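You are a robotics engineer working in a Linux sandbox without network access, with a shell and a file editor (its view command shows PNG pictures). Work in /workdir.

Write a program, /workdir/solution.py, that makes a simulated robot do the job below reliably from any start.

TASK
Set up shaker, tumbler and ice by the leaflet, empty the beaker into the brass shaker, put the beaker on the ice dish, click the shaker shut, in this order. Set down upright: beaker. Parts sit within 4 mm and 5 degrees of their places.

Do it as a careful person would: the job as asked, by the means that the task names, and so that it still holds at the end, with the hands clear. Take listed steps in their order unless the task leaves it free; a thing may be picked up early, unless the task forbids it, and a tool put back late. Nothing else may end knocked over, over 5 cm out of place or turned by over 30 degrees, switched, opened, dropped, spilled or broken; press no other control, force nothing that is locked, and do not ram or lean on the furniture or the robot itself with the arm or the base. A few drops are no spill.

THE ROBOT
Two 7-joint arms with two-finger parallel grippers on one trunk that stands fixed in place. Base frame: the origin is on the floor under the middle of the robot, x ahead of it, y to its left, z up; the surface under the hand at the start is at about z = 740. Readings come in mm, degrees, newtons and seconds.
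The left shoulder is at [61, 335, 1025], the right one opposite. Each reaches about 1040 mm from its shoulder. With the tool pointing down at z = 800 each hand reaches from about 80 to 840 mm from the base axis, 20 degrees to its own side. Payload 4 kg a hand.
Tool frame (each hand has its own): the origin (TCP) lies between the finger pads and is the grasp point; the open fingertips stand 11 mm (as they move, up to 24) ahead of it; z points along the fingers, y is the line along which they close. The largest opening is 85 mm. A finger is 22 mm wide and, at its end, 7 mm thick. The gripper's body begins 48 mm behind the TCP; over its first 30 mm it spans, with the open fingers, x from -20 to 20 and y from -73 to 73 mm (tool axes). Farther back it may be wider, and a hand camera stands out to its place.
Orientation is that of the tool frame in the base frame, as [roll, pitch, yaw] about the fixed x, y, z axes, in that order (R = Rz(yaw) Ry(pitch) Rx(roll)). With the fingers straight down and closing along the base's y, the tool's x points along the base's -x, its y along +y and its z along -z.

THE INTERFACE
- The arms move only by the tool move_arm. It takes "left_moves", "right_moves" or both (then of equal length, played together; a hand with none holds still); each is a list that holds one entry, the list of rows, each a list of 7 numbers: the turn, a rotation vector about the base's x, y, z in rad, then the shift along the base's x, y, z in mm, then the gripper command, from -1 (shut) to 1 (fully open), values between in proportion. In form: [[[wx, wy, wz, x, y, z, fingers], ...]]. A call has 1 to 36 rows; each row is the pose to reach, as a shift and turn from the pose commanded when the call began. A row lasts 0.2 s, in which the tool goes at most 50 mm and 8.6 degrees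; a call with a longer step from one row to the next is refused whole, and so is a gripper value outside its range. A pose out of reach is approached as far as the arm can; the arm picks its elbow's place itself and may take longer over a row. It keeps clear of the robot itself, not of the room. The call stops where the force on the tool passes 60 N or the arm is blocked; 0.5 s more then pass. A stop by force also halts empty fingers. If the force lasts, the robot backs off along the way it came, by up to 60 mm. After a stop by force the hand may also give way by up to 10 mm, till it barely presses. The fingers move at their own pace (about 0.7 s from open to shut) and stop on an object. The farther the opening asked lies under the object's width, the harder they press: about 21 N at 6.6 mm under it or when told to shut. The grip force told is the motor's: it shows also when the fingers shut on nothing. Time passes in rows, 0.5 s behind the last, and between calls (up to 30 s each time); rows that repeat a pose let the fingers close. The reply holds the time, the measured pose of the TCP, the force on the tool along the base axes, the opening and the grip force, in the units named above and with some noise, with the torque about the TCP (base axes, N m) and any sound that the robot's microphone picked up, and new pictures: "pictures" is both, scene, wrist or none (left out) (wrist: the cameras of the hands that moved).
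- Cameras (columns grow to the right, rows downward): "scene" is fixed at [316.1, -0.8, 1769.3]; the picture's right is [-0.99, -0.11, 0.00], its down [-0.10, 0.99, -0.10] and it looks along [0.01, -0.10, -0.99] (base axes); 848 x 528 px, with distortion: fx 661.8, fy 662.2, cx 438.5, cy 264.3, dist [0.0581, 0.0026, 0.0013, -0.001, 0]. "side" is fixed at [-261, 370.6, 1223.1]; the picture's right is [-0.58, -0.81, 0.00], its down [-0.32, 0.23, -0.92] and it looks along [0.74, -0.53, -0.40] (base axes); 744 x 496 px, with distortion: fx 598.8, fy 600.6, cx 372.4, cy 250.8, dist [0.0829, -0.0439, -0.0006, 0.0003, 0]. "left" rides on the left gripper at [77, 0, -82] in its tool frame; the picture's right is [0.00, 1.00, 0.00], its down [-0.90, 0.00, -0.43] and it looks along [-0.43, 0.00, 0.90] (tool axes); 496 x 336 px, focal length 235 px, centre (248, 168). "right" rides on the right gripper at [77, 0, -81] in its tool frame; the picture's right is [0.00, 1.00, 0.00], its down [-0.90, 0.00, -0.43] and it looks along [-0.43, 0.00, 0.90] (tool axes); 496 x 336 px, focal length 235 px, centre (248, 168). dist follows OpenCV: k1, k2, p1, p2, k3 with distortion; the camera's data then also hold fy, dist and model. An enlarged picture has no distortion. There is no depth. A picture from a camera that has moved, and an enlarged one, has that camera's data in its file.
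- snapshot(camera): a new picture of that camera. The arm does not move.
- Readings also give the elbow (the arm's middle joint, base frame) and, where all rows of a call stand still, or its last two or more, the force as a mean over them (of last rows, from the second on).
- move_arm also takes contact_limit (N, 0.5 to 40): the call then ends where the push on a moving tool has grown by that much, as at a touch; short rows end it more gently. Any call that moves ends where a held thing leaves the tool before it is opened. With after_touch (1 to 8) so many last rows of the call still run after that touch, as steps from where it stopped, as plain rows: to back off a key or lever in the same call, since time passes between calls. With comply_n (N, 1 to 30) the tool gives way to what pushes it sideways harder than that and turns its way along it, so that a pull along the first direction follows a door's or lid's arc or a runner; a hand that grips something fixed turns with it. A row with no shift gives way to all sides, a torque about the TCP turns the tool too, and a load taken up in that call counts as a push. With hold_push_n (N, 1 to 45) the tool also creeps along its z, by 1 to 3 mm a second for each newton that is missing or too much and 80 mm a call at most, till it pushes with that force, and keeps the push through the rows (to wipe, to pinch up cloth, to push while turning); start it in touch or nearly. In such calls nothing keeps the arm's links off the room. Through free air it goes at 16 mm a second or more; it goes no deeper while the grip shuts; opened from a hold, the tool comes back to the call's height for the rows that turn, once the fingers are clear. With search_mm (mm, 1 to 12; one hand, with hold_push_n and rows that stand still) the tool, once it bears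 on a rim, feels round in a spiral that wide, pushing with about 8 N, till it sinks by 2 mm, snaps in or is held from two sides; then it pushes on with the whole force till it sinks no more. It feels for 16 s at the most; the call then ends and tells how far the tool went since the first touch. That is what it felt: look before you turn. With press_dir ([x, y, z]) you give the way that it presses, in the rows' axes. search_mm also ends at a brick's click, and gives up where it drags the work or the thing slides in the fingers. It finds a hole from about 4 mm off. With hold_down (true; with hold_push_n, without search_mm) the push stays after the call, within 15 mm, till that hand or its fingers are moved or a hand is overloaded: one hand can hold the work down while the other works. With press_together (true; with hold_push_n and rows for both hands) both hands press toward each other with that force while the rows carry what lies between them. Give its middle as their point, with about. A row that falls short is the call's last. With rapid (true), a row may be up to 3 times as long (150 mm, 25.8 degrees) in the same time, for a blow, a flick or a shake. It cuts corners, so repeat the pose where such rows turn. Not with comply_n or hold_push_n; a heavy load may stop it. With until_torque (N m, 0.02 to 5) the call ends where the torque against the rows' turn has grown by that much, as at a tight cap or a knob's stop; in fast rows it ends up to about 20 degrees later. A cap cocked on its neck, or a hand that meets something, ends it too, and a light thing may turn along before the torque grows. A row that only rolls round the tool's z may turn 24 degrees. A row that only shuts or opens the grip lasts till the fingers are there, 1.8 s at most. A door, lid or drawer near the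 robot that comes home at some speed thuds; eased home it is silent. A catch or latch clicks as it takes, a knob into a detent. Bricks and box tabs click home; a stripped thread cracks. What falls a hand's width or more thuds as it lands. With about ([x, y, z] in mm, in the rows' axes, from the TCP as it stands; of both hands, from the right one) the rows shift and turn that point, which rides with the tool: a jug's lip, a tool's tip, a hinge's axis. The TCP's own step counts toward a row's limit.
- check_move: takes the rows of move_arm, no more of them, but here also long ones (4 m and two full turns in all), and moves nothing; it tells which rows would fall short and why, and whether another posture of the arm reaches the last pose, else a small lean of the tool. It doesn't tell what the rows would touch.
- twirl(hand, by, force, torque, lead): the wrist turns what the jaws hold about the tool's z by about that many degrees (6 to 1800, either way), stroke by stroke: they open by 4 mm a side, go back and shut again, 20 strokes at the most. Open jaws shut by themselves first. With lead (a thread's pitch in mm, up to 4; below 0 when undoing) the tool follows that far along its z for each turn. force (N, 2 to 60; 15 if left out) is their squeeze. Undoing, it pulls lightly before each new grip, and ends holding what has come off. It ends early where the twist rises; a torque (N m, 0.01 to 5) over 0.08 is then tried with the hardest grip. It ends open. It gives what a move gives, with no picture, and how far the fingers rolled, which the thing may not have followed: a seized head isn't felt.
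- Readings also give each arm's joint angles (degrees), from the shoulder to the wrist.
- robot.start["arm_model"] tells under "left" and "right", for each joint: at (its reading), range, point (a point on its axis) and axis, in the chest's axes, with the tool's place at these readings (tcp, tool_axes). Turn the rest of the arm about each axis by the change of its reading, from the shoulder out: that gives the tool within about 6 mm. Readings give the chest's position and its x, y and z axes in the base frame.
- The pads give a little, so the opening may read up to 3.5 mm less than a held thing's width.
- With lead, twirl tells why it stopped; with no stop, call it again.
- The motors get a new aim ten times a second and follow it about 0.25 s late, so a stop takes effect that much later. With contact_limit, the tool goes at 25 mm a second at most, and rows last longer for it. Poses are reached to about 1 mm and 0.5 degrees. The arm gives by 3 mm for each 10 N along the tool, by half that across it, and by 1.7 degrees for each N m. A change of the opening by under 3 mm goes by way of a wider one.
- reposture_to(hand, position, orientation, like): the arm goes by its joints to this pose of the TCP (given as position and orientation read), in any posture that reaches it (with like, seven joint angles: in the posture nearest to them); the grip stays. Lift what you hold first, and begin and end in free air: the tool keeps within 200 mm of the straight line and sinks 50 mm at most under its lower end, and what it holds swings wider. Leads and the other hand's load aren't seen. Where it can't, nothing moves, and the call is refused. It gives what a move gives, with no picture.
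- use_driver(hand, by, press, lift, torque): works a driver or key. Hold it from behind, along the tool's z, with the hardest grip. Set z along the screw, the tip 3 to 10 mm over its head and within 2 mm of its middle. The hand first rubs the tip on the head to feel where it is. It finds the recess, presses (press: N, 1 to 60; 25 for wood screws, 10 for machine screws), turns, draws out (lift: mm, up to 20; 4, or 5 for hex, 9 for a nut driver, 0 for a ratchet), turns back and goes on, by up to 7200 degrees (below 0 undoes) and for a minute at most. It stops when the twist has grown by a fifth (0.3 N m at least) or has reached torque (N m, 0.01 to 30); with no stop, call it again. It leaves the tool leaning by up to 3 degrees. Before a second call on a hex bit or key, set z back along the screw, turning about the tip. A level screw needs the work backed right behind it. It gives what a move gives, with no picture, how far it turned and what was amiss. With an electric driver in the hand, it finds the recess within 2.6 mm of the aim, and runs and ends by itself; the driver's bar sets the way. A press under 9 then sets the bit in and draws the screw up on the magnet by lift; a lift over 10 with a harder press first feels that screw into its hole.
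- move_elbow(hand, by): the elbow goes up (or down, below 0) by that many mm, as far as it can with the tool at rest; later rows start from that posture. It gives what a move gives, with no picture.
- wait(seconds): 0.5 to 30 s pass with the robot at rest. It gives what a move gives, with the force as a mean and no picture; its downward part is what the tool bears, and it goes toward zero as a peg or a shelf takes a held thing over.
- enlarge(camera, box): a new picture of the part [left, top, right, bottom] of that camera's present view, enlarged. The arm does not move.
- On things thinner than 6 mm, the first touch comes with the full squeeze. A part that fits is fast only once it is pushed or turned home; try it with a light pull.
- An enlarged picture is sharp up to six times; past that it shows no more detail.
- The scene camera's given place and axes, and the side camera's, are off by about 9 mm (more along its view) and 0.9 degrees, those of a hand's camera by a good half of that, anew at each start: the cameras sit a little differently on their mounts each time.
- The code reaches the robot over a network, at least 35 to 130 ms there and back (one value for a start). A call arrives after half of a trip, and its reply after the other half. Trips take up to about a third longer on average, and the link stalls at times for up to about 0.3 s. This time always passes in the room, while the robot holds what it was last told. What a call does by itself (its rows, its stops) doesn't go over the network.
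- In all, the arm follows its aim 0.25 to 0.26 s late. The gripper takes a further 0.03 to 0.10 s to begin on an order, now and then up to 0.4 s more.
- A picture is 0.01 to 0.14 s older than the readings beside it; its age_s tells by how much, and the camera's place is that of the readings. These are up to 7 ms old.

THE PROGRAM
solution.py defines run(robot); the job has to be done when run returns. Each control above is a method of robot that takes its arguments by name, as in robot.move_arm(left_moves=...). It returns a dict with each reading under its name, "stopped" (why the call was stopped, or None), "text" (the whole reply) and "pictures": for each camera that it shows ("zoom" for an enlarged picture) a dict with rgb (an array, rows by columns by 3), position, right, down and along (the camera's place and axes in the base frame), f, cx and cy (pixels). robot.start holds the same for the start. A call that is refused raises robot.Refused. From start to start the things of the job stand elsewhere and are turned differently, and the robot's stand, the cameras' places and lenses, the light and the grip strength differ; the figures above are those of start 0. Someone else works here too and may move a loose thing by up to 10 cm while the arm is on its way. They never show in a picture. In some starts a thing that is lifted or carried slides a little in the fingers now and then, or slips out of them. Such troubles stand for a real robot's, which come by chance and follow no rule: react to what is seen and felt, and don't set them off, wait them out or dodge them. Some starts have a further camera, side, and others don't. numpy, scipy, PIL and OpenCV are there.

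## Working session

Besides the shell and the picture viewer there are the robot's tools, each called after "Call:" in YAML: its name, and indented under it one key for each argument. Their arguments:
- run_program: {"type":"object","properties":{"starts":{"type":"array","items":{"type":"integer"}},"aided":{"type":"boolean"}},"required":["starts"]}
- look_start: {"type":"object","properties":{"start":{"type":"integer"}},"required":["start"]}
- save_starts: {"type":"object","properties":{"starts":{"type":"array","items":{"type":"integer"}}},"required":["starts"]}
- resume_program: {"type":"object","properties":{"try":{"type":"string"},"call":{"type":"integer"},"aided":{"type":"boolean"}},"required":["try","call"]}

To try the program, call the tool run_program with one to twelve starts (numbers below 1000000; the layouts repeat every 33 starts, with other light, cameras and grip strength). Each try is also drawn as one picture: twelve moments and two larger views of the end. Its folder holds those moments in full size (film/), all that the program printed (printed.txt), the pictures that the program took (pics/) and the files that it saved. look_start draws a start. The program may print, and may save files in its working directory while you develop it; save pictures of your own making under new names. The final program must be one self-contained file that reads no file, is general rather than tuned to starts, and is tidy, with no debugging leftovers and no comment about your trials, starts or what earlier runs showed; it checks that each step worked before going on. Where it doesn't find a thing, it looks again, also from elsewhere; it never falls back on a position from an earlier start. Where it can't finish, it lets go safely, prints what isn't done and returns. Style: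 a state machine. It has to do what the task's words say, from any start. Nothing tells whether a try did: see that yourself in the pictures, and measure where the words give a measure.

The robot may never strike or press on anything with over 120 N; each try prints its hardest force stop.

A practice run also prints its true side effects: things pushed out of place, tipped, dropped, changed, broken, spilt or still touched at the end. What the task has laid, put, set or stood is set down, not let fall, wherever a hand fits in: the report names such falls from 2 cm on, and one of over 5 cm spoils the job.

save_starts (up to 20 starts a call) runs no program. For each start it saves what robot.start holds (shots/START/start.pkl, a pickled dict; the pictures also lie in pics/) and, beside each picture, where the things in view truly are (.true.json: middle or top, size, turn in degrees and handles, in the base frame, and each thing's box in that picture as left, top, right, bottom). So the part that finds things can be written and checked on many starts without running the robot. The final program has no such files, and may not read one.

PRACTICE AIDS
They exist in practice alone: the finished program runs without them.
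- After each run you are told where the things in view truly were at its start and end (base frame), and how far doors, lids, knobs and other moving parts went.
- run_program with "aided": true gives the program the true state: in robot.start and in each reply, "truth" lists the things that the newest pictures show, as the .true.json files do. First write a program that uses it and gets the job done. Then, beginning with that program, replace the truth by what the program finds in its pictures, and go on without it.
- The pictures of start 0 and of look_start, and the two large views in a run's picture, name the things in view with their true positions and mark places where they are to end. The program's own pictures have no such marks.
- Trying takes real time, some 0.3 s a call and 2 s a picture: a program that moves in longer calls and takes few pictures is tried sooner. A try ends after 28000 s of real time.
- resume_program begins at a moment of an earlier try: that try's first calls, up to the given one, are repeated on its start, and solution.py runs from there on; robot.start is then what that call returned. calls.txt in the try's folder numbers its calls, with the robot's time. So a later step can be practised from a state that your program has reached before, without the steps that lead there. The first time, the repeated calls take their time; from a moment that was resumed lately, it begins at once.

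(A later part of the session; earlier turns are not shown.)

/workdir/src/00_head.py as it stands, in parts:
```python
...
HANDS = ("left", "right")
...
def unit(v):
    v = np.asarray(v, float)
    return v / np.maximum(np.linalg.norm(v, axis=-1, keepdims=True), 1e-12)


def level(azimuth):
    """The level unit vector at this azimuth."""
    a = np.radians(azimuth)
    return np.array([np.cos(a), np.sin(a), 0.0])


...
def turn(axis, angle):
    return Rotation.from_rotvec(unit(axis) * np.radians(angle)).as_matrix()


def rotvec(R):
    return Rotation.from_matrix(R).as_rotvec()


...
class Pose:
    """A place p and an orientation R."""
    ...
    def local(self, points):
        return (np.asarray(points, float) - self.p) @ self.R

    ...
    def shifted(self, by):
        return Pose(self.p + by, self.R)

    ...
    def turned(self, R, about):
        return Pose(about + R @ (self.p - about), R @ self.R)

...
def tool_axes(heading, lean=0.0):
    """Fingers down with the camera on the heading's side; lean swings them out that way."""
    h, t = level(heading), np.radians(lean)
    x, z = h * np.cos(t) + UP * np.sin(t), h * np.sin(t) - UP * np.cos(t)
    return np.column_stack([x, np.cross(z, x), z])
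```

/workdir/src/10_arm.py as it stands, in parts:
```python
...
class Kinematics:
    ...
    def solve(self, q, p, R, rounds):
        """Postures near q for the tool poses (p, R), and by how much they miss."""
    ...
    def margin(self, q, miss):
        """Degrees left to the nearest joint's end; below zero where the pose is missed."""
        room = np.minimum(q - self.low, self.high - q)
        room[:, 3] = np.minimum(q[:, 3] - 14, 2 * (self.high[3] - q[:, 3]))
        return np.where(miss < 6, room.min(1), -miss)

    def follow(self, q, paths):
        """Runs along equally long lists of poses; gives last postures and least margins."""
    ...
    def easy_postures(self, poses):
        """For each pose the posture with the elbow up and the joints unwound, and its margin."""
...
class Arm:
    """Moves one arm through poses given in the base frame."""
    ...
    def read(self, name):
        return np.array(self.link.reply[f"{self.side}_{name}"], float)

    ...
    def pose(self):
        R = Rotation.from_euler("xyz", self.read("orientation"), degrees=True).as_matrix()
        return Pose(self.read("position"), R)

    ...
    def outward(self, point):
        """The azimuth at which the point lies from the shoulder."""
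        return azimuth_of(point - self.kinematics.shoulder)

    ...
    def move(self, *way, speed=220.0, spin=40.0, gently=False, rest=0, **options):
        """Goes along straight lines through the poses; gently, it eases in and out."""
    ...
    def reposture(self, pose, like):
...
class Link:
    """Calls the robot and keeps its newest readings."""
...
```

```bash
cd /workdir; cat > dev/x3.py <<'E'
import pickle,time,json
CAM=np.array([77,0,-82.])
def view_pose(target,heading,lean,dist):
    R=tool_axes(heading,lean); ray=R@unit([-0.2,0,1])
    return Pose(np.array(target)-ray*dist-R@CAM,R)
def travel(arm,pose):
    k=arm.kinematics
    like,m=k.easy_postures([pose])
    q,least=k.follow(arm.joints,[[pose]])
    if least[0]>5 and np.abs(q[0]-like[0]).max()<60:
        s=arm.move(pose,rest=2)
        if not s: return
        print('move failed',s)
    ok=arm.reposture(pose,like[0]); print('reposture',ok,m,arm.link.reply['clock'])
    arm.move(pose,rest=2)
DATA=[]
def keep(tag,arm,rep,cam):
    p=dict(rep['pictures'][cam]); p['png']=cv2.imencode('.png',p.pop('rgb')[:,:,::-1])[1]; p['tag']=tag
    if arm: p['side']=arm.side; p['tool']=(arm.pose.p,arm.pose.R); p['width']=arm.width
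    DATA.append(p); return p
def proj(p,X):
    d=np.array(X,float)-p['position']; z=d@p['along']
    return np.array([p['cx']+p['f']*(d@p['right'])/z,p['cy']+p['f']*(d@p['down'])/z]),z
def zoom_on(robot,arm,p,X,r,tag):
    u,z=proj(p,X); h=min(167,max(28,235*r/z)); w=h*496/336
    x0=np.clip(u[0]-w,0,496-2*w); y0=np.clip(u[1]-h,0,336-2*h)
    return keep(tag,arm,robot.enlarge(camera=arm.side,box=[int(x0),int(y0),int(x0+2*w),int(y0+2*h)]),'zoom')
def best_view(arm,target,heading,lean,dist):
    c=[(abs(dl)+abs(dd)/8+abs(dh)/3,view_pose(target,heading+dh,lean+dl,dist+dd)) for dl in(0,-8,8,16,-16,24) for dd in(0,-40,40,-80) for dh in (0,-25,25)]
    c=[a for a in c if a[1].p[2]>915]
    q,m=arm.kinematics.easy_postures([a[1] for a in c])
    cost=np.array([a[0] for a in c])+np.maximum(0,15-m)*10
    return c[int(np.argmin(cost))][1]
def run(robot):
    t0=time.time()
    L=Link(robot); arms={s:Arm(L,s) for s in HANDS}
    truth={}
    def note(rep):
        for t in rep.get('truth',[]): truth[(t['name'],tuple(np.round(np.array(t['centre'])/1)))]=t
    note(robot.start)
    park={s:Pose([230,520*a.sign,1100],tool_axes(45*a.sign)) for s,a in arms.items()}
    for s,a in arms.items(): travel(a,park[s])
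    rep=robot.snapshot(camera='scene'); keep('scene',None,rep,'scene'); note(rep)
    for x in(0,424):
        for y in(0,264): keep('scene_tile',None,robot.enlarge(camera='scene',box=[x,y,x+424,y+264]),'zoom')
    S=np.array([t for t in truth.values() if t['name'] in('slate stand','shaker board')][0]['centre']); S[2]=760
    for s in('right','left'):
        a=arms[s]; sg=a.sign; out=a.outward(S)
        views=[([30,290*sg],70*sg,5,390),([-20,250*sg],0,-5,390),([40,260*sg],0,30,390),([0,0],out+80*sg,8,300),([0,0],out,42,290),([0,0],out-80*sg,8,300)]
        for i,(xy,h,l,d) in enumerate(views):
            travel(a,best_view(a,S+[*xy,0],h,l,d))
            rep=robot.snapshot(camera=s); p=keep(f'full{i}',a,rep,s); note(rep)
            if i>=3: zoom_on(robot,a,p,S,95,f'stand{i}')
            for x in(0,248):
                for y in(0,168): keep(f'tile{i}',a,robot.enlarge(camera=s,box=[x,y,x+248,y+168]),'zoom')
            print(s,i,L.reply['clock'],a.pose.p,a.joints,(a.pose.p-a.aim.p).round(1))
        if s=='left':
            C=np.mean([t['centre'] for t in truth.values() if t['name']=='big ice cube'],0); out=a.outward(C)
            for i,(h,l) in enumerate([(-90,38),(0,35),(0,-15),(80,30)]):
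                travel(a,best_view(a,C,h,l,270))
                rep=robot.snapshot(camera=s); p=keep(f'icefull{i}',a,rep,s)
                zoom_on(robot,a,p,C,95,f'ice{i}')
        travel(a,park[s])
    pickle.dump({'pics':DATA,'truth':list(truth.values())},open('data.pkl','wb'))
    print('real',time.time()-t0)
E
cat src/00_head.py src/10_arm.py dev/x3.py > solution.py
```

```text
(no output)
```

Call:
run_program:
  starts: [6,30]
  aided: true

```text
start 6: the program ran to its end; ended at 102 s after 105 calls; force stops 0; side effects: none; picture: runs/006_start6/film.png
truly, at the start (base frame, mm): brass shaker middle [663.0, 41.0, 799.0], turned -82.0 degrees; low tumbler middle [647.0, -237.0, 781.0], turned -47.0 degrees; big ice cube middle [455.0, 221.0, 768.0], turned -2.0 degrees; big ice cube middle [452.0, 179.0, 768.0], turned 5.0 degrees; big ice cube middle [441.0, 128.0, 772.0], turned 13.0 degrees; beaker middle [613.0, 242.0, 806.0], turned 57.0 degrees; ice dish middle [464.0, 116.0, 754.0], turned 12.0 degrees; strainer insert middle [447.0, -447.0, 753.0], turned -51.0 degrees; domed shaker lid middle [653.0, -105.0, 775.0], turned -148.0 degrees; shaker cap middle [666.0, -353.0, 752.0], turned -139.0 degrees; slate stand middle [518.0, -70.0, 760.0], turned -90.0 degrees; shaker board middle [518.0, -70.0, 745.0], turned -90.0 degrees
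truly, at the end (base frame, mm): brass shaker middle [663.0, 41.0, 799.0], turned -82.0 degrees; low tumbler middle [647.0, -237.0, 781.0], turned -47.0 degrees; big ice cube middle [455.0, 221.0, 768.0], turned -2.0 degrees; big ice cube middle [452.0, 179.0, 768.0], turned 5.0 degrees; big ice cube middle [441.0, 128.0, 772.0], turned 13.0 degrees; beaker middle [613.0, 242.0, 806.0], turned 57.0 degrees; ice dish middle [464.0, 116.0, 754.0], turned 12.0 degrees; strainer insert middle [447.0, -447.0, 753.0], turned -51.0 degrees; domed shaker lid middle [653.0, -105.0, 775.0], turned -148.0 degrees; shaker cap middle [666.0, -353.0, 752.0], turned -139.0 degrees
reposture True [32.86772502] 8.3
reposture True [32.85283567] 17.0
right 0 21.5 [ 539.4 -334.8 1059.9] [-12.   24.4 -22.8  75.   14.2  81.9 -80.7] [0.5 0.1 0.7]
right 1 24.7 [ 523.8 -320.5 1059.7] [-20.7  30.  -38.8  70.7  17.2  90.3 -15.4] [ 0.1 -0.5  0.4]
right 2 27.3 [ 406.8 -330.2 1020.3] [-41.8 -13.4 -32.1 128.9 -20.   34.1  22.4] [-0.5 -0.2  0.4]
reposture True [47.41497711] 33.8
right 3 34.9 [487.9 -33.5 967.5] [ 49.   32.3  16.4  78.4  -0.7  69.7 -84.6] [ 0.6  0.2 -0.1]
right 4 39.9 [ 420.5 -209.9  932. ] [-66.8  35.1 -76.7 136.5  -0.2   7.5  56.7] [0.  0.3 0.7]
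right 5 43.0 [ 533.8 -113.7  967.8] [ -8.6  43.2 -55.3  76.3  27.6  74.8  65.6] [-0.6  0.9  0.2]
left 0 51.7 [ 538.9  194.5 1060.5] [   0.8   29.5  -32.    69.2   20.2   86.6 -101. ] [ 0.  -0.4  1.3]
left 1 54.9 [ 523.8  179.6 1059.6] [ -7.1  35.9 -48.9  65.3  23.6  93.5 -36.3] [ 0.1 -0.4  0.3]
left 2 57.4 [ 408.3  190.  1020.4] [-29.6  -7.  -57.7 123.   14.7  35.2 -39.6] [1.  0.  0.5]
left 3 61.0 [480.4 -98.7 968.1] [  31.5   50.8  -47.1   55.4   42.2   88.4 -107.5] [-0.3  0.8  0.5]
reposture True [35.25024446] 67.8
left 4 68.9 [420.9  16.3 917.4] [ 37.8  16.7  -3.1 127.2   6.3   2.2  -5.2] [-0.   0.   0.9]
left 5 72.6 [543.6 -29.2 968. ] [ 16.5  49.3 -40.9  55.1  22.4  82.2  73.3] [0.7 0.3 0.4]
reposture True [18.6646462] 85.7
reposture True [32.86772502] 100.5
real 135.2386965751648

start 30: the program crashed; ended at 20 s after 9 calls; force stops 0; side effects: none; picture: runs/006_start30/film.png
truly, at the start (base frame, mm): brass shaker middle [799.0, 102.0, 796.0], turned 87.0 degrees; low tumbler middle [748.0, -45.0, 781.0], turned 164.0 degrees; big ice cube middle [555.0, 270.0, 772.0], turned -3.0 degrees; big ice cube middle [555.0, 208.0, 772.0], turned 4.0 degrees; big ice cube middle [555.0, 146.0, 772.0], turned -1.0 degrees; beaker middle [716.0, 275.0, 806.0], turned 79.0 degrees; ice dish middle [555.0, 208.0, 754.0], turned -90.0 degrees; strainer insert middle [760.0, -289.0, 754.0], turned 161.0 degrees; domed shaker lid middle [480.0, -304.0, 775.0], turned -103.0 degrees; shaker cap middle [645.0, -392.0, 752.0], turned -87.0 degrees
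truly, at the end (base frame, mm): brass shaker middle [799.0, 102.0, 796.0], turned 87.0 degrees; low tumbler middle [748.0, -45.0, 781.0], turned 164.0 degrees; big ice cube middle [555.0, 270.0, 772.0], turned -3.0 degrees; big ice cube middle [555.0, 208.0, 772.0], turned 4.0 degrees; big ice cube middle [555.0, 146.0, 772.0], turned -1.0 degrees; beaker middle [716.0, 275.0, 806.0], turned 79.0 degrees; ice dish middle [555.0, 208.0, 754.0], turned -90.0 degrees; strainer insert middle [760.0, -289.0, 754.0], turned 161.0 degrees; domed shaker lid middle [480.0, -304.0, 775.0], turned -103.0 degrees; shaker cap middle [645.0, -392.0, 752.0], turned -87.0 degrees
reposture True [32.8864754] 8.2
reposture True [32.87594353] 17.4
Traceback (most recent call last):
  File "solution.py", line 339, in run
    S=np.array([t for t in truth.values() if t['name'] in('slate stand','shaker board')][0]['centre']); S[2]=760
               ~~~~~~~~~~~~~~~~~~~~~~~~~~~~~~~~~~~~~~~~~~~~~~~~~~~~~~~~~~~~~~~~~~~~~~~~~^^^
IndexError: list index out of range
```

```bash
ls /workdir/runs /workdir/runs/*start30
```

```text
/workdir/runs:
003_start31
004_start31
005_start21
006_start30
006_start6

/workdir/runs/006_start30:
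calls.txt
film
film.png
pics
printed.txt
solution.py
```

```bash
cd /workdir; ls runs/006_start6; cat > dev/show.py <<'E'
import pickle,sys,cv2,numpy as np,re
d=pickle.load(open(sys.argv[1],'rb')); pat=sys.argv[2]; n=int(sys.argv[3])
ims=[]
for p in d['pics']:
    if re.fullmatch(pat,p['tag']):
        im=cv2.imdecode(p['png'],1); cv2.putText(im,p.get('side','')+p['tag'],(3,14),0,.5,(0,0,255),1); ims.append(im)
H=max(i.shape[0] for i in ims);W=max(i.shape[1] for i in ims)
ims=[cv2.copyMakeBorder(i,0,H-i.shape[0],0,W-i.shape[1],0) for i in ims]
while len(ims)%n: ims.append(ims[0]*0)
cv2.imwrite('v/a.png',np.vstack([np.hstack(ims[i:i+n]) for i in range(0,len(ims),n)]))
E
python3 dev/show.py runs/006_start6/data.pkl 'full.|ice.' 4
```

```text
calls.txt
data.pkl
film
film.png
pics
printed.txt
solution.py
```

View /workdir/v/a.png

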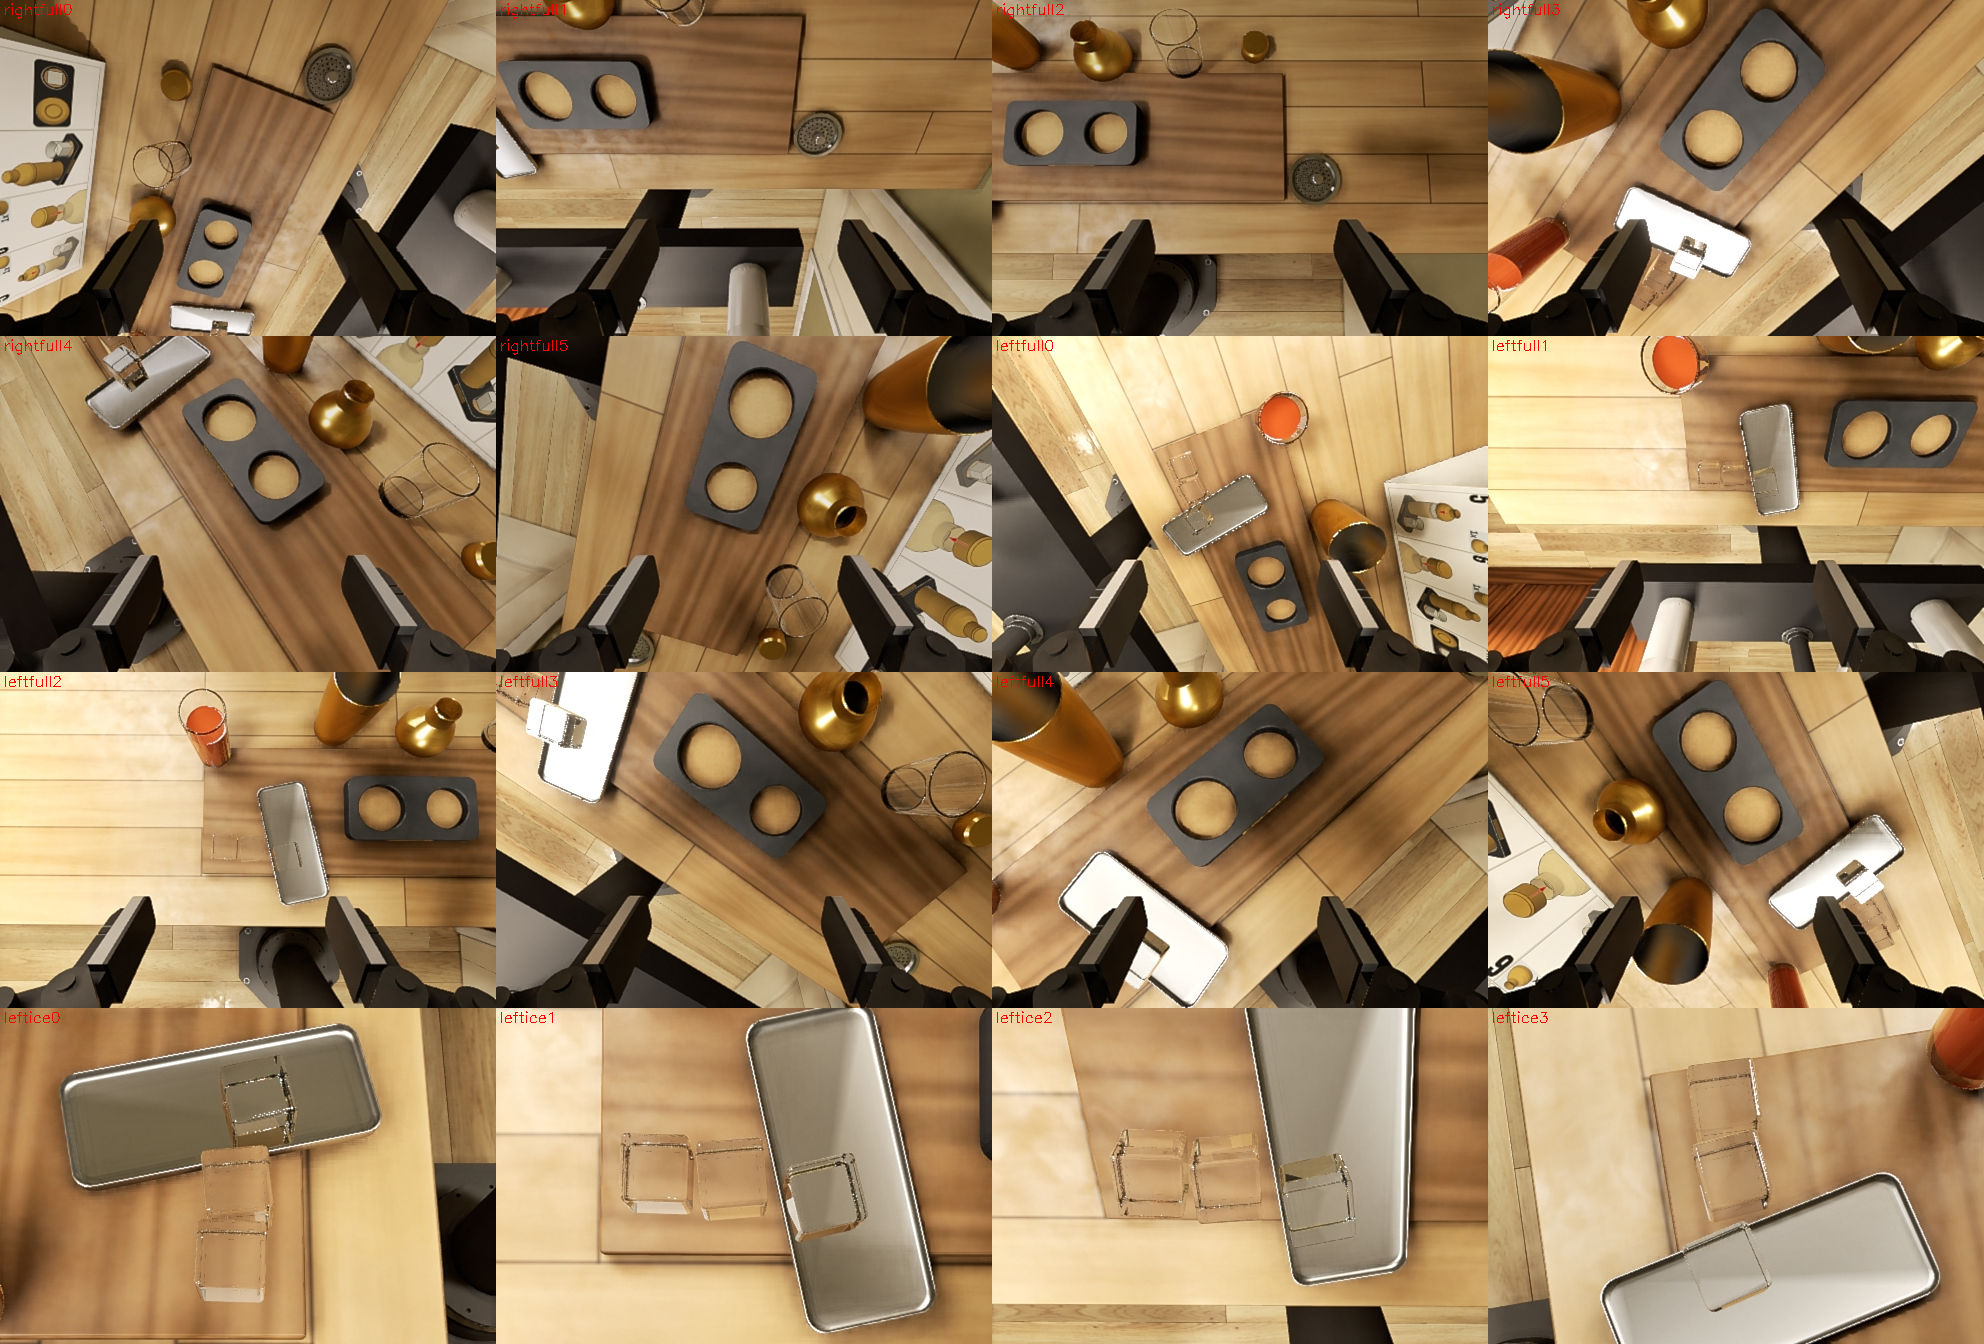

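```bash
cd /workdir; cat > src/20_view.py <<'E'
# ---------------------------------------------------------------- pictures

class View:
    """A picture free of distortion, with its camera's data."""

    def __init__(self, picture, mount=None, hidden=None):
        self.rgb = picture["rgb"]
        self.f, self.centre = float(picture["f"]), np.array([picture["cx"], picture["cy"]], float) - 0.5
        axes = np.column_stack([picture[name] for name in ("right", "down", "along")])
        self.told = Pose(picture["position"], Rotation.from_matrix(axes).as_matrix())
        self.mount = mount or Pose()
        self.hidden = hidden
        self._slopes = None

    @property
    def camera(self):
        return self.told @ self.mount

    def project(self, points):
        """Pixels and depths of the points."""
        q = self.camera.local(points)
        depth = np.maximum(q[..., 2], 1e-3)
        return self.centre + self.f * q[..., :2] / depth[..., None], depth

    def shows(self, pixels, border=3):
        height, width = self.rgb.shape[:2]
        inside = (pixels > border).all(-1) & (pixels < (width - 1 - border, height - 1 - border)).all(-1)
        if self.hidden is not None:
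            at = np.where(inside[..., None], pixels, 0).astype(int)
            inside &= ~self.hidden[at[..., 1], at[..., 0]]
        return inside

    def colours(self, points):
        """Colours at those of the points that the picture shows."""
        pixels = self.project(points)[0]
        at = np.round(pixels[self.shows(pixels)]).astype(int)
        return self.rgb[at[:, 1], at[:, 0]].astype(float)

    @property
    def slopes(self):
        """How colour changes at each pixel: the sums of dx dx, dx dy and dy dy."""
        if self._slopes is None:
            self._slopes = colour_slopes(self.rgb, 0.8)
        return self._slopes

    def plan(self, grid, z, image=None):
        """The picture as a map of the level plane at height z, and where that map is valid."""
        camera = self.camera
        K = np.array([[self.f, 0, self.centre[0]], [0, self.f, self.centre[1]], [0, 0, 1]])
        onto = np.column_stack([[grid.step, 0, 0], [0, grid.step, 0], np.append(grid.low, z) - camera.p])
        H = K @ camera.R.T @ onto
        free = np.ones(self.rgb.shape[:2], np.uint8) if self.hidden is None else (~self.hidden).astype(np.uint8)
        warped = cv2.warpPerspective(self.rgb if image is None else image, H, grid.size,
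                                     flags=cv2.INTER_LINEAR | cv2.WARP_INVERSE_MAP, borderMode=cv2.BORDER_REPLICATE)
        valid = cv2.warpPerspective(free, H, grid.size, flags=cv2.INTER_NEAREST | cv2.WARP_INVERSE_MAP)
        ahead = H[2, 0] * np.arange(grid.size[0]) + H[2, 1] * np.arange(grid.size[1])[:, None] + H[2, 2] > 0
        return warped, (valid > 0) & ahead


class Grid:
    """A level raster; its columns run along x and its rows along y."""

    def __init__(self, low, high, step):
        self.low, self.step = np.array(low[:2], float), step
        self.size = tuple(int(n) + 1 for n in (np.array(high[:2]) - self.low) / step)

    def place(self, row, column, z):
        return np.array([*(self.low + self.step * np.array([column, row])), z])

    def points(self, z):
        rows, columns = np.mgrid[:self.size[1], :self.size[0]] * self.step
        return np.dstack([columns + self.low[0], rows + self.low[1], np.full(rows.shape, z)])


def colour_slopes(rgb, blur):
    image = cv2.GaussianBlur(np.log(rgb.astype(np.float32) + 25), (0, 0), blur)
    dx, dy = (cv2.Scharr(image, -1, *order, scale=1 / 32) for order in ((1, 0), (0, 1)))
    ones = np.ones((1, 3), np.float32)
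    return cv2.merge([cv2.transform(a * b, ones) for a, b in ((dx, dx), (dx, dy), (dy, dy))])


def edge_strength(slopes, nx, ny):
    """How much more the colour changes across the direction (nx, ny) than along it."""
    xx, xy, yy = slopes[..., 0], slopes[..., 1], slopes[..., 2]
    across = np.maximum(nx * nx * xx + 2 * nx * ny * xy + ny * ny * yy, 0)
    return np.sqrt(across) - np.sqrt(np.maximum(xx + yy - across, 0))


def warmth(rgb):
    """Near 0 for grey things, larger for wood, and larger still for brass."""
    rgb = np.asarray(rgb, np.float32)
    return (rgb[..., 0] - rgb[..., 2]) / (rgb[..., 0] + rgb[..., 2] + 20)


def peaks(score, count, apart):
    """The highest cells of a map, each some cells apart from the others."""
    score, found = score.copy(), []
    for _ in range(count):
        row, column = np.unravel_index(np.argmax(score), score.shape)
        found.append((float(score[row, column]), row, column))
        score[max(0, row - apart):row + apart + 1, max(0, column - apart):column + apart + 1] = -np.inf
    return found


# ---------------------------------------------------------------- fitting outlines to edges

class Edges:
    """The picture edges that lie near a shape's outline, as distances in mm across it."""

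    KEPT = 5

    def __init__(self, shape, pose, views, reach, others=()):
        parts = [self.search(shape, pose, view, k, reach, others) for k, view in enumerate(views)]
        parts = [part for part in parts if part]
        self.count = sum(len(part[0]) for part in parts)
        if parts:
            (self.points, self.normals, self.offsets, self.strengths,
             self.grain, self.view, self.line) = (np.concatenate(a) for a in zip(*parts))

    def search(self, shape, pose, view, number, reach, others):
        camera = view.camera
        points, tangents, line = shape.outline(pose.local(camera.p))
        points, tangents = pose(points), tangents @ pose.R.T
        pixels, depth = view.project(points)
        keep = view.shows(pixels) & (depth > 30)
        for other in others:
            keep[keep] = ~other.hides(points[keep], camera.p)
        if keep.sum() < 4:
            return None
        points, tangents, line, pixels, depth = (a[keep] for a in (points, tangents, line, pixels, depth))
        normals = unit(np.cross(points - camera.p, tangents))
        flat = (normals @ camera.R)[:, :2]
        grain = depth / view.f * np.linalg.norm(flat, axis=1)
        flat = unit(flat).astype(np.float32)
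        span = int(np.clip(reach / np.median(grain), 3, 150)) + 1
        path = pixels[:, None] + np.arange(-span, span + 1)[:, None] * flat[:, None]
        slopes = cv2.remap(view.slopes, path.astype(np.float32), None, cv2.INTER_LINEAR)
        strength = np.maximum(edge_strength(slopes, flat[:, :1], flat[:, 1:]), 0) * view.shows(path, 1)
        before, here, after = strength[:, :-2], strength[:, 1:-1], strength[:, 2:]
        tops = np.where((here > before) & (here >= after), here, 0)
        where = np.arange(1 - span, span) + 0.5 * (before - after) / np.minimum(before - 2 * here + after, -1e-9)
        best = np.argsort(-tops / (1 + (where / span) ** 2), axis=1)[:, :self.KEPT]
        tops, where = np.take_along_axis(tops, best, 1), np.take_along_axis(where, best, 1)
        offsets = np.where(tops > 0, where, 1e3) * grain[:, None]
        strengths = tops ** 2 / (tops ** 2 + shape.contrast ** 2)
        return points, normals, offsets, strengths, grain, np.full(len(points), number), line

    def levers(self, about):
        """How far a shift and a turn about that point carry each point across the outline."""
        return np.hstack([self.normals, np.cross(self.points - about, self.normals)])

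    def match(self, moved, slack):
        width = np.hypot(slack, 0.7 * self.grain)
        return self.strengths * np.exp(-0.5 * ((self.offsets - moved[..., None]) / width[:, None]) ** 2), width

    def settle(self, levers, starts, stiffness, slacks, rest=0.0):
        """From each start, the small move that lays the outline best onto edges; gives the best one."""
        moves = np.array(starts, float)
        for slack in slacks:
            for _ in range(3):
                fit, width = self.match(moves @ levers.T, slack)
                total = fit.sum(2)
                goal = (fit * self.offsets).sum(2) / (total + 1e-9)
                weighted = (total / (total + 0.15) / width ** 2)[:, :, None] * levers
                moves = np.linalg.solve(levers.T @ weighted + np.diag(stiffness),
                                        ((goal[:, None] @ weighted)[:, 0] + stiffness * rest)[..., None])[..., 0]
        merit = self.match(moves @ levers.T, slacks[-1])[0].max(2).sum(1)
        return moves[np.argmax(merit - 0.1 * (moves - rest) ** 2 @ stiffness)]

    def agreement(self, slack=0.4):
        """For each point, from 0 to 1, how well an edge lies on it."""
        return self.match(np.zeros(self.count), slack)[0].max(1)


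def fit_pose(shape, pose, views, reach, others=(), freedom=None):
    """Fits a pose that is off by up to reach; gives it with the share of its outline that is seen.

    freedom holds how far the pose is expected to shift along, and turn about, the base's axes.
    """
    freedom = np.array(freedom if freedom is not None else [30, 30, 30, 30, 30, 30], float)
    freedom[3:] = np.radians(freedom[3:])
    spread = np.minimum(freedom, 0.5 * reach / np.array([1, 1, 1] + [1.5 * shape.radius] * 3))
    starts = np.vstack([np.zeros(6), np.random.default_rng(0).normal(size=(11, 6)) * spread])
    done = np.zeros(6)
    for width, slacks in ((1.5 * reach, (reach / 3, reach / 6)), (reach / 2 + 1, (reach / 6, 0.7)), (2, (0.5, 0.3))):
        edges = Edges(shape, pose, views, width, others)
        if edges.count < 12:
            return pose, 0.0
        middle = pose(shape.middle)
        move = edges.settle(edges.levers(middle), starts, 1 / freedom ** 2, slacks, -done)
        pose = pose.turned(Rotation.from_rotvec(move[3:]).as_matrix(), middle).shifted(move[:3])
        done, starts = done + move, np.zeros((1, 6))
    edges = Edges(shape, pose, views, 2, others)
    return pose, float(edges.agreement().mean()) if edges.count >= 12 else 0.0


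def fit_mount(shape, pose, views):
    """Corrects the mount that the views share, by a thing that stands level; gives its pose and fit."""
    mount = views[0].mount
    stiffness = 1 / np.array([20, 20, 20, 1e-5, 1e-5, 0.2, 6, 6, 6, 0.012, 0.012, 0.012]) ** 2
    for reach, slacks in ((12, (5, 3, 2)), (5, (2, 1, 0.6)), (2, (0.5, 0.3)), (1.5, (0.3, 0.15))):
        edges = Edges(shape, pose, views, reach)
        if edges.count < 60:
            return pose, 0.0
        by_camera = np.zeros((edges.count, 6))
        for k, view in enumerate(views):
            levers = -edges.levers(view.camera.p)[edges.view == k]
            by_camera[edges.view == k] = np.hstack([levers[:, :3] @ view.camera.R, levers[:, 3:] @ view.camera.R])
        rest = np.concatenate([np.zeros(6), -mount.p, -rotvec(mount.R)])
        move = edges.settle(np.hstack([edges.levers(pose.p), by_camera]), np.zeros((1, 12)), stiffness, slacks, rest)
        pose = pose.turned(Rotation.from_rotvec(move[3:6]).as_matrix(), pose.p).shifted(move[:3])
        moved = mount @ Pose(move[6:9], Rotation.from_rotvec(move[9:]).as_matrix())
        mount.p, mount.R = moved.p, moved.R
    return pose, float(Edges(shape, pose, views, 2).agreement().mean())


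E
cat > dev/lib.py <<'E'
import pickle,glob,time,sys,os
for _f in sorted(glob.glob('/workdir/src/*.py')): exec(compile(open(_f).read(),_f,'exec'))
np.set_printoptions(precision=2,suppress=True,linewidth=170)
def load(path):
    d=pickle.load(open(path,'rb'))
    for p in d['pics']: p['rgb']=cv2.imdecode(p['png'],1)[:,:,::-1].copy()
    return d
def draw(view,shape,pose,im=None,col=(0,255,0),sc=1):
    if im is None: im=cv2.resize(view.rgb[:,:,::-1],None,fx=sc,fy=sc,interpolation=cv2.INTER_CUBIC)
    P,T,l=shape.outline(pose.local(view.camera.p))
    for u in view.project(pose(P))[0]:
        u=(u+.5)*sc-.5
        if abs(u).max()<5000: cv2.circle(im,tuple(int(a) for a in np.round(u*16)),12,col,-1,cv2.LINE_AA,4)
    return im
def mont(ims,n,out='v/a.png'):
    H=max(i.shape[0] for i in ims);W=max(i.shape[1] for i in ims)
    ims=[cv2.copyMakeBorder(i,0,H-i.shape[0],0,W-i.shape[1],0) for i in ims]
    while len(ims)%n: ims.append(ims[0]*0)
    cv2.imwrite(out,np.vstack([np.hstack(ims[i:i+n]) for i in range(0,len(ims),n)]))
E
cat > dev/t1.py <<'E'
exec(open('dev/lib.py').read())
d=load('runs/006_start6/data.pkl')
ims=[]
for p in d['pics']:
    if p['tag'].startswith('tile0') or p['tag'].startswith('scene'): print(p['tag'],p['f'],p['cx'],p['cy'],p['rgb'].shape,p['rgb'].mean())
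    if p['tag'] in('stand3','stand4'):
        v=View(p); g=Grid([518-65,-70-115],[518+65,-70+115],0.25)
        im=v.plan(g,770)[0][:,:,::-1].copy()
        for k in range(0,im.shape[0],40): cv2.line(im,(0,k),(8,k),(0,255,0)); cv2.line(im,(k,0),(k,8),(0,255,0))
        ims.append(im)
mont(ims[:3],3)
E
python3 dev/t1.py
```

```text
scene 471.4 438.5 264.3 (528, 848, 3) 143.313610009291
scene_tile 956.2 852.9 527.3 (527, 848, 3) 120.72998863270202
scene_tile 958.3 854.6 1.3 (527, 848, 3) 122.49635485661094
scene_tile 956.2 38.9 527.3 (527, 848, 3) 182.8278920971919
scene_tile 958.3 38.1 1.3 (527, 848, 3) 143.91519876361988
tile0 469.6 496.0 336.0 (336, 496, 3) 121.94373639912955
tile0 469.6 496.0 0.0 (336, 496, 3) 116.62622407834101
tile0 469.6 0.0 336.0 (336, 496, 3) 117.0841053827445
tile0 469.6 0.0 0.0 (336, 496, 3) 92.04540090565796
tile0 469.6 496.0 336.0 (336, 496, 3) 175.88475662442397
tile0 469.6 496.0 0.0 (336, 496, 3) 92.4300535234255
tile0 469.6 0.0 336.0 (336, 496, 3) 177.48916930683563
tile0 469.6 0.0 0.0 (336, 496, 3) 98.43294770865336
```

View /workdir/v/a.png

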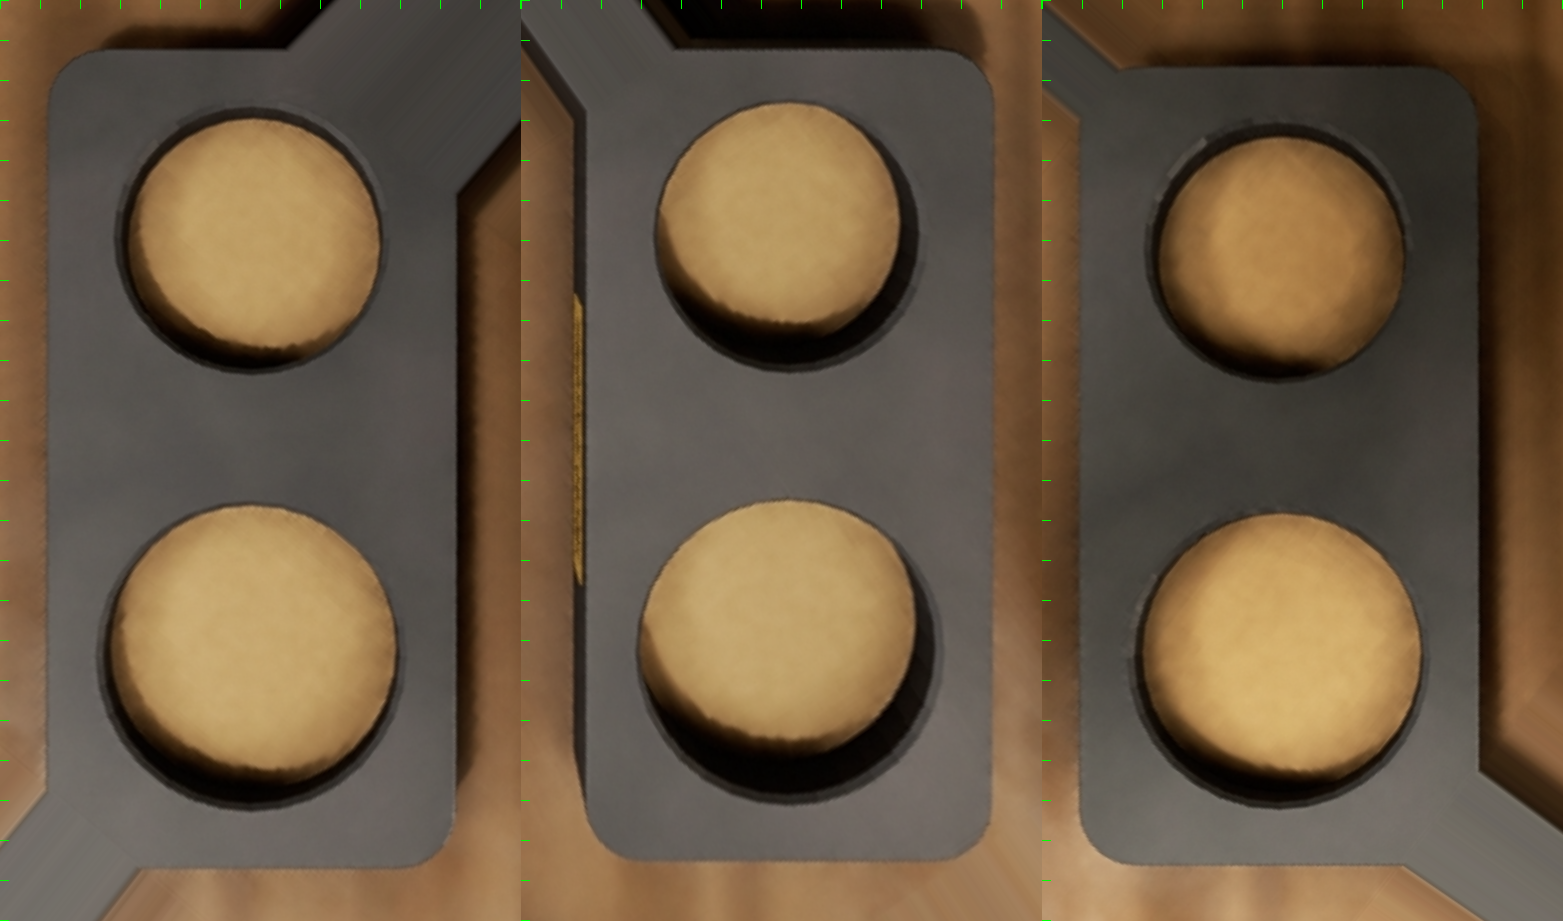

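```bash
cd /workdir; cat > dev/t2.py <<'E'
exec(open('dev/lib.py').read())
def ring(r,z,n=48,c=(0,0)):
    a=(np.arange(n)+.5)*2*np.pi/n
    return np.c_[c[0]+r*np.cos(a),c[1]+r*np.sin(a),np.full(n,z)],np.c_[-np.sin(a),np.cos(a),np.zeros(n)]
class St:
    contrast=0.04; radius=100; middle=np.zeros(3)
    def outline(s,eye):
        P=[];T=[];L=[]
        for k,(n,hl,d) in enumerate((((1,0),36,100),((-1,0),36,100),((0,1),86,50),((0,-1),86,50))):
            n=np.array([*n,0.]); t=np.cross(UP,n)
            if (eye-n*d)@n<0:
                u=np.arange(-hl,hl+.1,4); P.append(n*d+u[:,None]*t); T.append(np.tile(t,(len(u),1))); L.append(np.full(len(u),k))
        for k,(c,r) in enumerate(((47.5,37),(-53.5,32.3))):
            p,t=ring(r,0,48,(c,0)); out=np.cross(t,UP); keep=((eye-p)*out).sum(1)>0.25*eye[2]*0.5
            P.append(p[keep]);T.append(t[keep]);L.append(np.full(keep.sum(),4+k))
        if not P: return np.zeros((0,3)),np.zeros((0,3)),np.zeros(0)
        return np.vstack(P),np.vstack(T),np.concatenate(L)
def stitch(tiles):
    p=dict(tiles[0]); p['rgb']=np.hstack([np.vstack([tiles[0]['rgb'],tiles[1]['rgb']]),np.vstack([tiles[2]['rgb'],tiles[3]['rgb']])]); return p
if __name__=='__main__':
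  d=load('runs/006_start6/data.pkl')
  allv=[]
  for side in HANDS:
    m=Pose()
    V=[View(stitch([p for p in d['pics'] if p['tag']==f'tile{i}' and p.get('side')==side]),m) for i in range(6)]
    pose=Pose([518,-70,770],turn(UP,90))
    t=time.time(); pose,sc=fit_mount(St(),pose,V); print(side,pose.p,pose.yaw,sc,m.p,np.degrees(rotvec(m.R)),time.time()-t)
    e=Edges(St(),pose,V,2); b=np.argmax(e.match(np.zeros(e.count),1)[0],1); o=e.offsets[np.arange(e.count),b]
    print([np.round(np.median(o[e.line==k]),2) for k in range(6)],[np.round(np.median(abs(o[e.view==k])),2) for k in range(6)])
    allv+=V
E
python3 dev/t2.py
```

```text
left [517.23 -69.91 767.86] 89.9350623704163 0.858750749801563 [ 4.07 -4.78  0.54] [-0.19  0.02 -0.01] 0.909104585647583
[np.float64(0.08), np.float64(0.13), np.float64(-0.07), np.float64(-0.02), np.float64(-0.12), np.float64(0.08)] [np.float64(0.14), np.float64(0.14), np.float64(0.14), np.float64(0.12), np.float64(0.12), np.float64(0.11)]
right [518.4  -69.17 770.05] 89.99558976734588 0.7819876193249292 [-1.86 -0.69  6.61] [ 0.32 -0.19  0.08] 0.666309118270874
[np.float64(0.06), np.float64(0.12), np.float64(-0.11), np.float64(-0.06), np.float64(-0.44), np.float64(0.51)] [np.float64(0.23), np.float64(0.25), np.float64(0.17), np.float64(0.12), np.float64(0.3), np.float64(0.13)]
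```

```bash
cd /workdir; cat > src/40_find.py <<'E'
# ---------------------------------------------------------------- finding things

def spot_stand(view, z):
    """The likeliest place of the slate stand in one view, and how like it that place is."""
    grid = Grid([100, -600], [950, 600], 3.0)
    image, valid = view.plan(grid, z)
    warm = np.where(valid, np.clip(warmth(image), 0, 0.45), 0.2).astype(np.float32)
    y, x = np.mgrid[-42:43, -42:43] * grid.step
    best = (-1.0, None)
    for yaw in range(0, 360, 6):
        u, v = (np.dstack([x, y]) @ level(yaw + a)[:2] for a in (0, 90))
        slate = (np.abs(u) < 100) & (np.abs(v) < 50) & (np.hypot(u - 47.5, v) > 37) & (np.hypot(u + 53.5, v) > 32)
        near = (np.abs(u) < 114) & (np.abs(v) < 64)
        likeness = cv2.matchTemplate(warm, (~slate).astype(np.float32), cv2.TM_CCOEFF_NORMED, mask=near.astype(np.float32))
        score, row, column = peaks(np.nan_to_num(likeness, nan=0, posinf=0, neginf=0) * (likeness < 1), 1, 1)[0]
        if score > best[0]:
            best = (score, Pose(grid.place(row + 42, column + 42, z), turn(UP, yaw)))
    return best


E
cat > dev/t3.py <<'E'
exec(open('dev/lib.py').read())
for s in range(0,33,2):
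    d=pickle.load(open(f'shots/{s}/start.pkl','rb')); t=time.time()
    o=[spot_stand(View(d['pictures'][c]),770) for c in('scene','right','left')]
    print(s,[(round(sc,2),p.p[:2].tolist(),round(p.yaw)) for sc,p in o],round(time.time()-t,1))
E
python3 dev/t3.py
```

```text
0 [(0.86, [355.0, -114.0], 90), (0.91, [370.0, -111.0], 90), (0.91, [367.0, -114.0], 90)] 13.1
2 [(0.91, [370.0, -66.0], 90), (0.89, [370.0, -63.0], 90), (0.9, [367.0, -69.0], 90)] 13.0
4 [(0.9, [508.0, -66.0], 90), (0.83, [523.0, -72.0], 90), (0.74, [520.0, -60.0], 90)] 12.8
6 [(0.87, [517.0, -72.0], 90), (0.88, [520.0, -66.0], 90), (0.89, [517.0, -72.0], 90)] 13.2
8 [(0.87, [433.0, -24.0], 90), (0.9, [412.0, -27.0], 90), (0.85, [412.0, -18.0], 90)] 12.9
10 [(0.88, [493.0, -78.0], 90), (0.89, [523.0, -72.0], 90), (0.88, [526.0, -66.0], 90)] 14.4
12 [(0.74, [424.0, -189.0], 90), (0.94, [418.0, -168.0], 90), (0.91, [421.0, -162.0], 90)] 15.2
14 [(0.87, [463.0, -33.0], 90), (0.9, [463.0, -21.0], 90), (0.9, [466.0, -15.0], 90)] 13.5
16 [(0.8, [511.0, -108.0], 90), (0.84, [520.0, -120.0], 90), (0.85, [511.0, -120.0], 90)] 12.9
18 [(0.91, [418.0, -78.0], 90), (0.9, [412.0, -72.0], 90), (0.86, [415.0, -51.0], 90)] 13.1
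20 [(0.88, [529.0, -192.0], 90), (0.91, [520.0, -165.0], 90), (0.86, [517.0, -165.0], 90)] 12.7
22 [(0.9, [418.0, 39.0], 90), (0.89, [415.0, 30.0], 90), (0.55, [415.0, 45.0], 90)] 13.0
24 [(0.89, [460.0, -54.0], 90), (0.9, [466.0, -69.0], 90), (0.88, [469.0, -72.0], 90)] 12.7
26 [(0.58, [373.0, 27.0], 90), (0.9, [367.0, 33.0], 90), (0.89, [367.0, 27.0], 90)] 13.1
28 [(0.51, [466.0, -84.0], 90), (0.9, [463.0, -69.0], 90), (0.9, [466.0, -63.0], 90)] 13.3
30 [(0.89, [628.0, -27.0], 90), (0.85, [619.0, -24.0], 90), (0.8, [613.0, -18.0], 90)] 13.8
32 [(0.86, [523.0, -114.0], 90), (0.88, [514.0, -111.0], 90), (0.85, [514.0, -111.0], 90)] 13.2
```

```bash
cd /workdir; sed -i 's/\[950, 600\], 3.0/[950, 600], 5.0/; s/-42:43, -42:43/-25:26, -25:26/; s/range(0, 360, 6)/range(0, 360, 10)/; s/row + 42, column + 42/row + 25, column + 25/' src/40_find.py
sed -i 's/        return np.where(miss < 6, room.min(1), -miss)/        room[:, 5] = np.minimum(room[:, 5], np.abs(q[:, 5]) + 3)\n&/' src/10_arm.py
python3 - <<'E'
s=open('dev/x3.py').read()
i=s.index('def run(robot)')
s=s[:i]+'''def run(robot):
    t0=time.time()
    L=Link(robot); arms={s:Arm(L,s) for s in HANDS}
    truth={}
    def note(rep):
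        for t in rep.get('truth',[]): truth[(t['name'],tuple(np.round(np.array(t['centre'])/1)))]=t
    note(robot.start)
    sc,S=max((spot_stand(View(robot.start['pictures'][c]),770) for c in HANDS),key=lambda a:a[0]); stand0=S; S=S.p-[0,0,10]
    park={s:Pose([250,500*a.sign,1100],tool_axes(45*a.sign)) for s,a in arms.items()}
    travel(arms['left'],park['left'])
    for s in('right','left'):
        a=arms[s]; sg=a.sign; out=a.outward(S)
        views=[([20,310*sg],80*sg,15,390),([-50,220*sg],0,0,390),([100,260*sg],0,25,400),([0,0],out-80*sg,42,300),([0,0],out,32,300),([0,0],out+80*sg,15,300)]
        for i,(xy,h,l,d) in enumerate(views):
            travel(a,best_view(a,S+[*xy,0],h,l,d))
            rep=robot.snapshot(camera=s); p=keep(f'full{i}',a,rep,s); note(rep)
            for x in(0,248):
                for y in(0,168): keep(f'tile{i}',a,robot.enlarge(camera=s,box=[x,y,x+248,y+168]),'zoom')
        if s=='left':
            C=np.mean([t['centre'] for t in truth.values() if t['name']=='big ice cube'],0); out=a.outward(C)
            for i,(h,l) in enumerate([(80,-15),(0,-15),(0,38),(-90,42)]):
                travel(a,best_view(a,C,h,l,270))
                rep=robot.snapshot(camera=s); p=keep(f'icefull{i}',a,rep,s)
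                zoom_on(robot,a,p,C,85,f'ice{i}')
        else: travel(a,park[s])
    pickle.dump({'pics':DATA,'truth':list(truth.values()),'stand0':(stand0.p,stand0.R)},open('data.pkl','wb'))
    print('real',time.time()-t0)
'''
s=s.replace("print('reposture',ok,m,arm.link.reply['clock'])","print('rp',end=' ')")
open('dev/x3.py','w').write(s)
E
cat src/00_head.py src/10_arm.py src/20_view.py src/40_find.py dev/x3.py > solution.py
```

```text
(no output)
```

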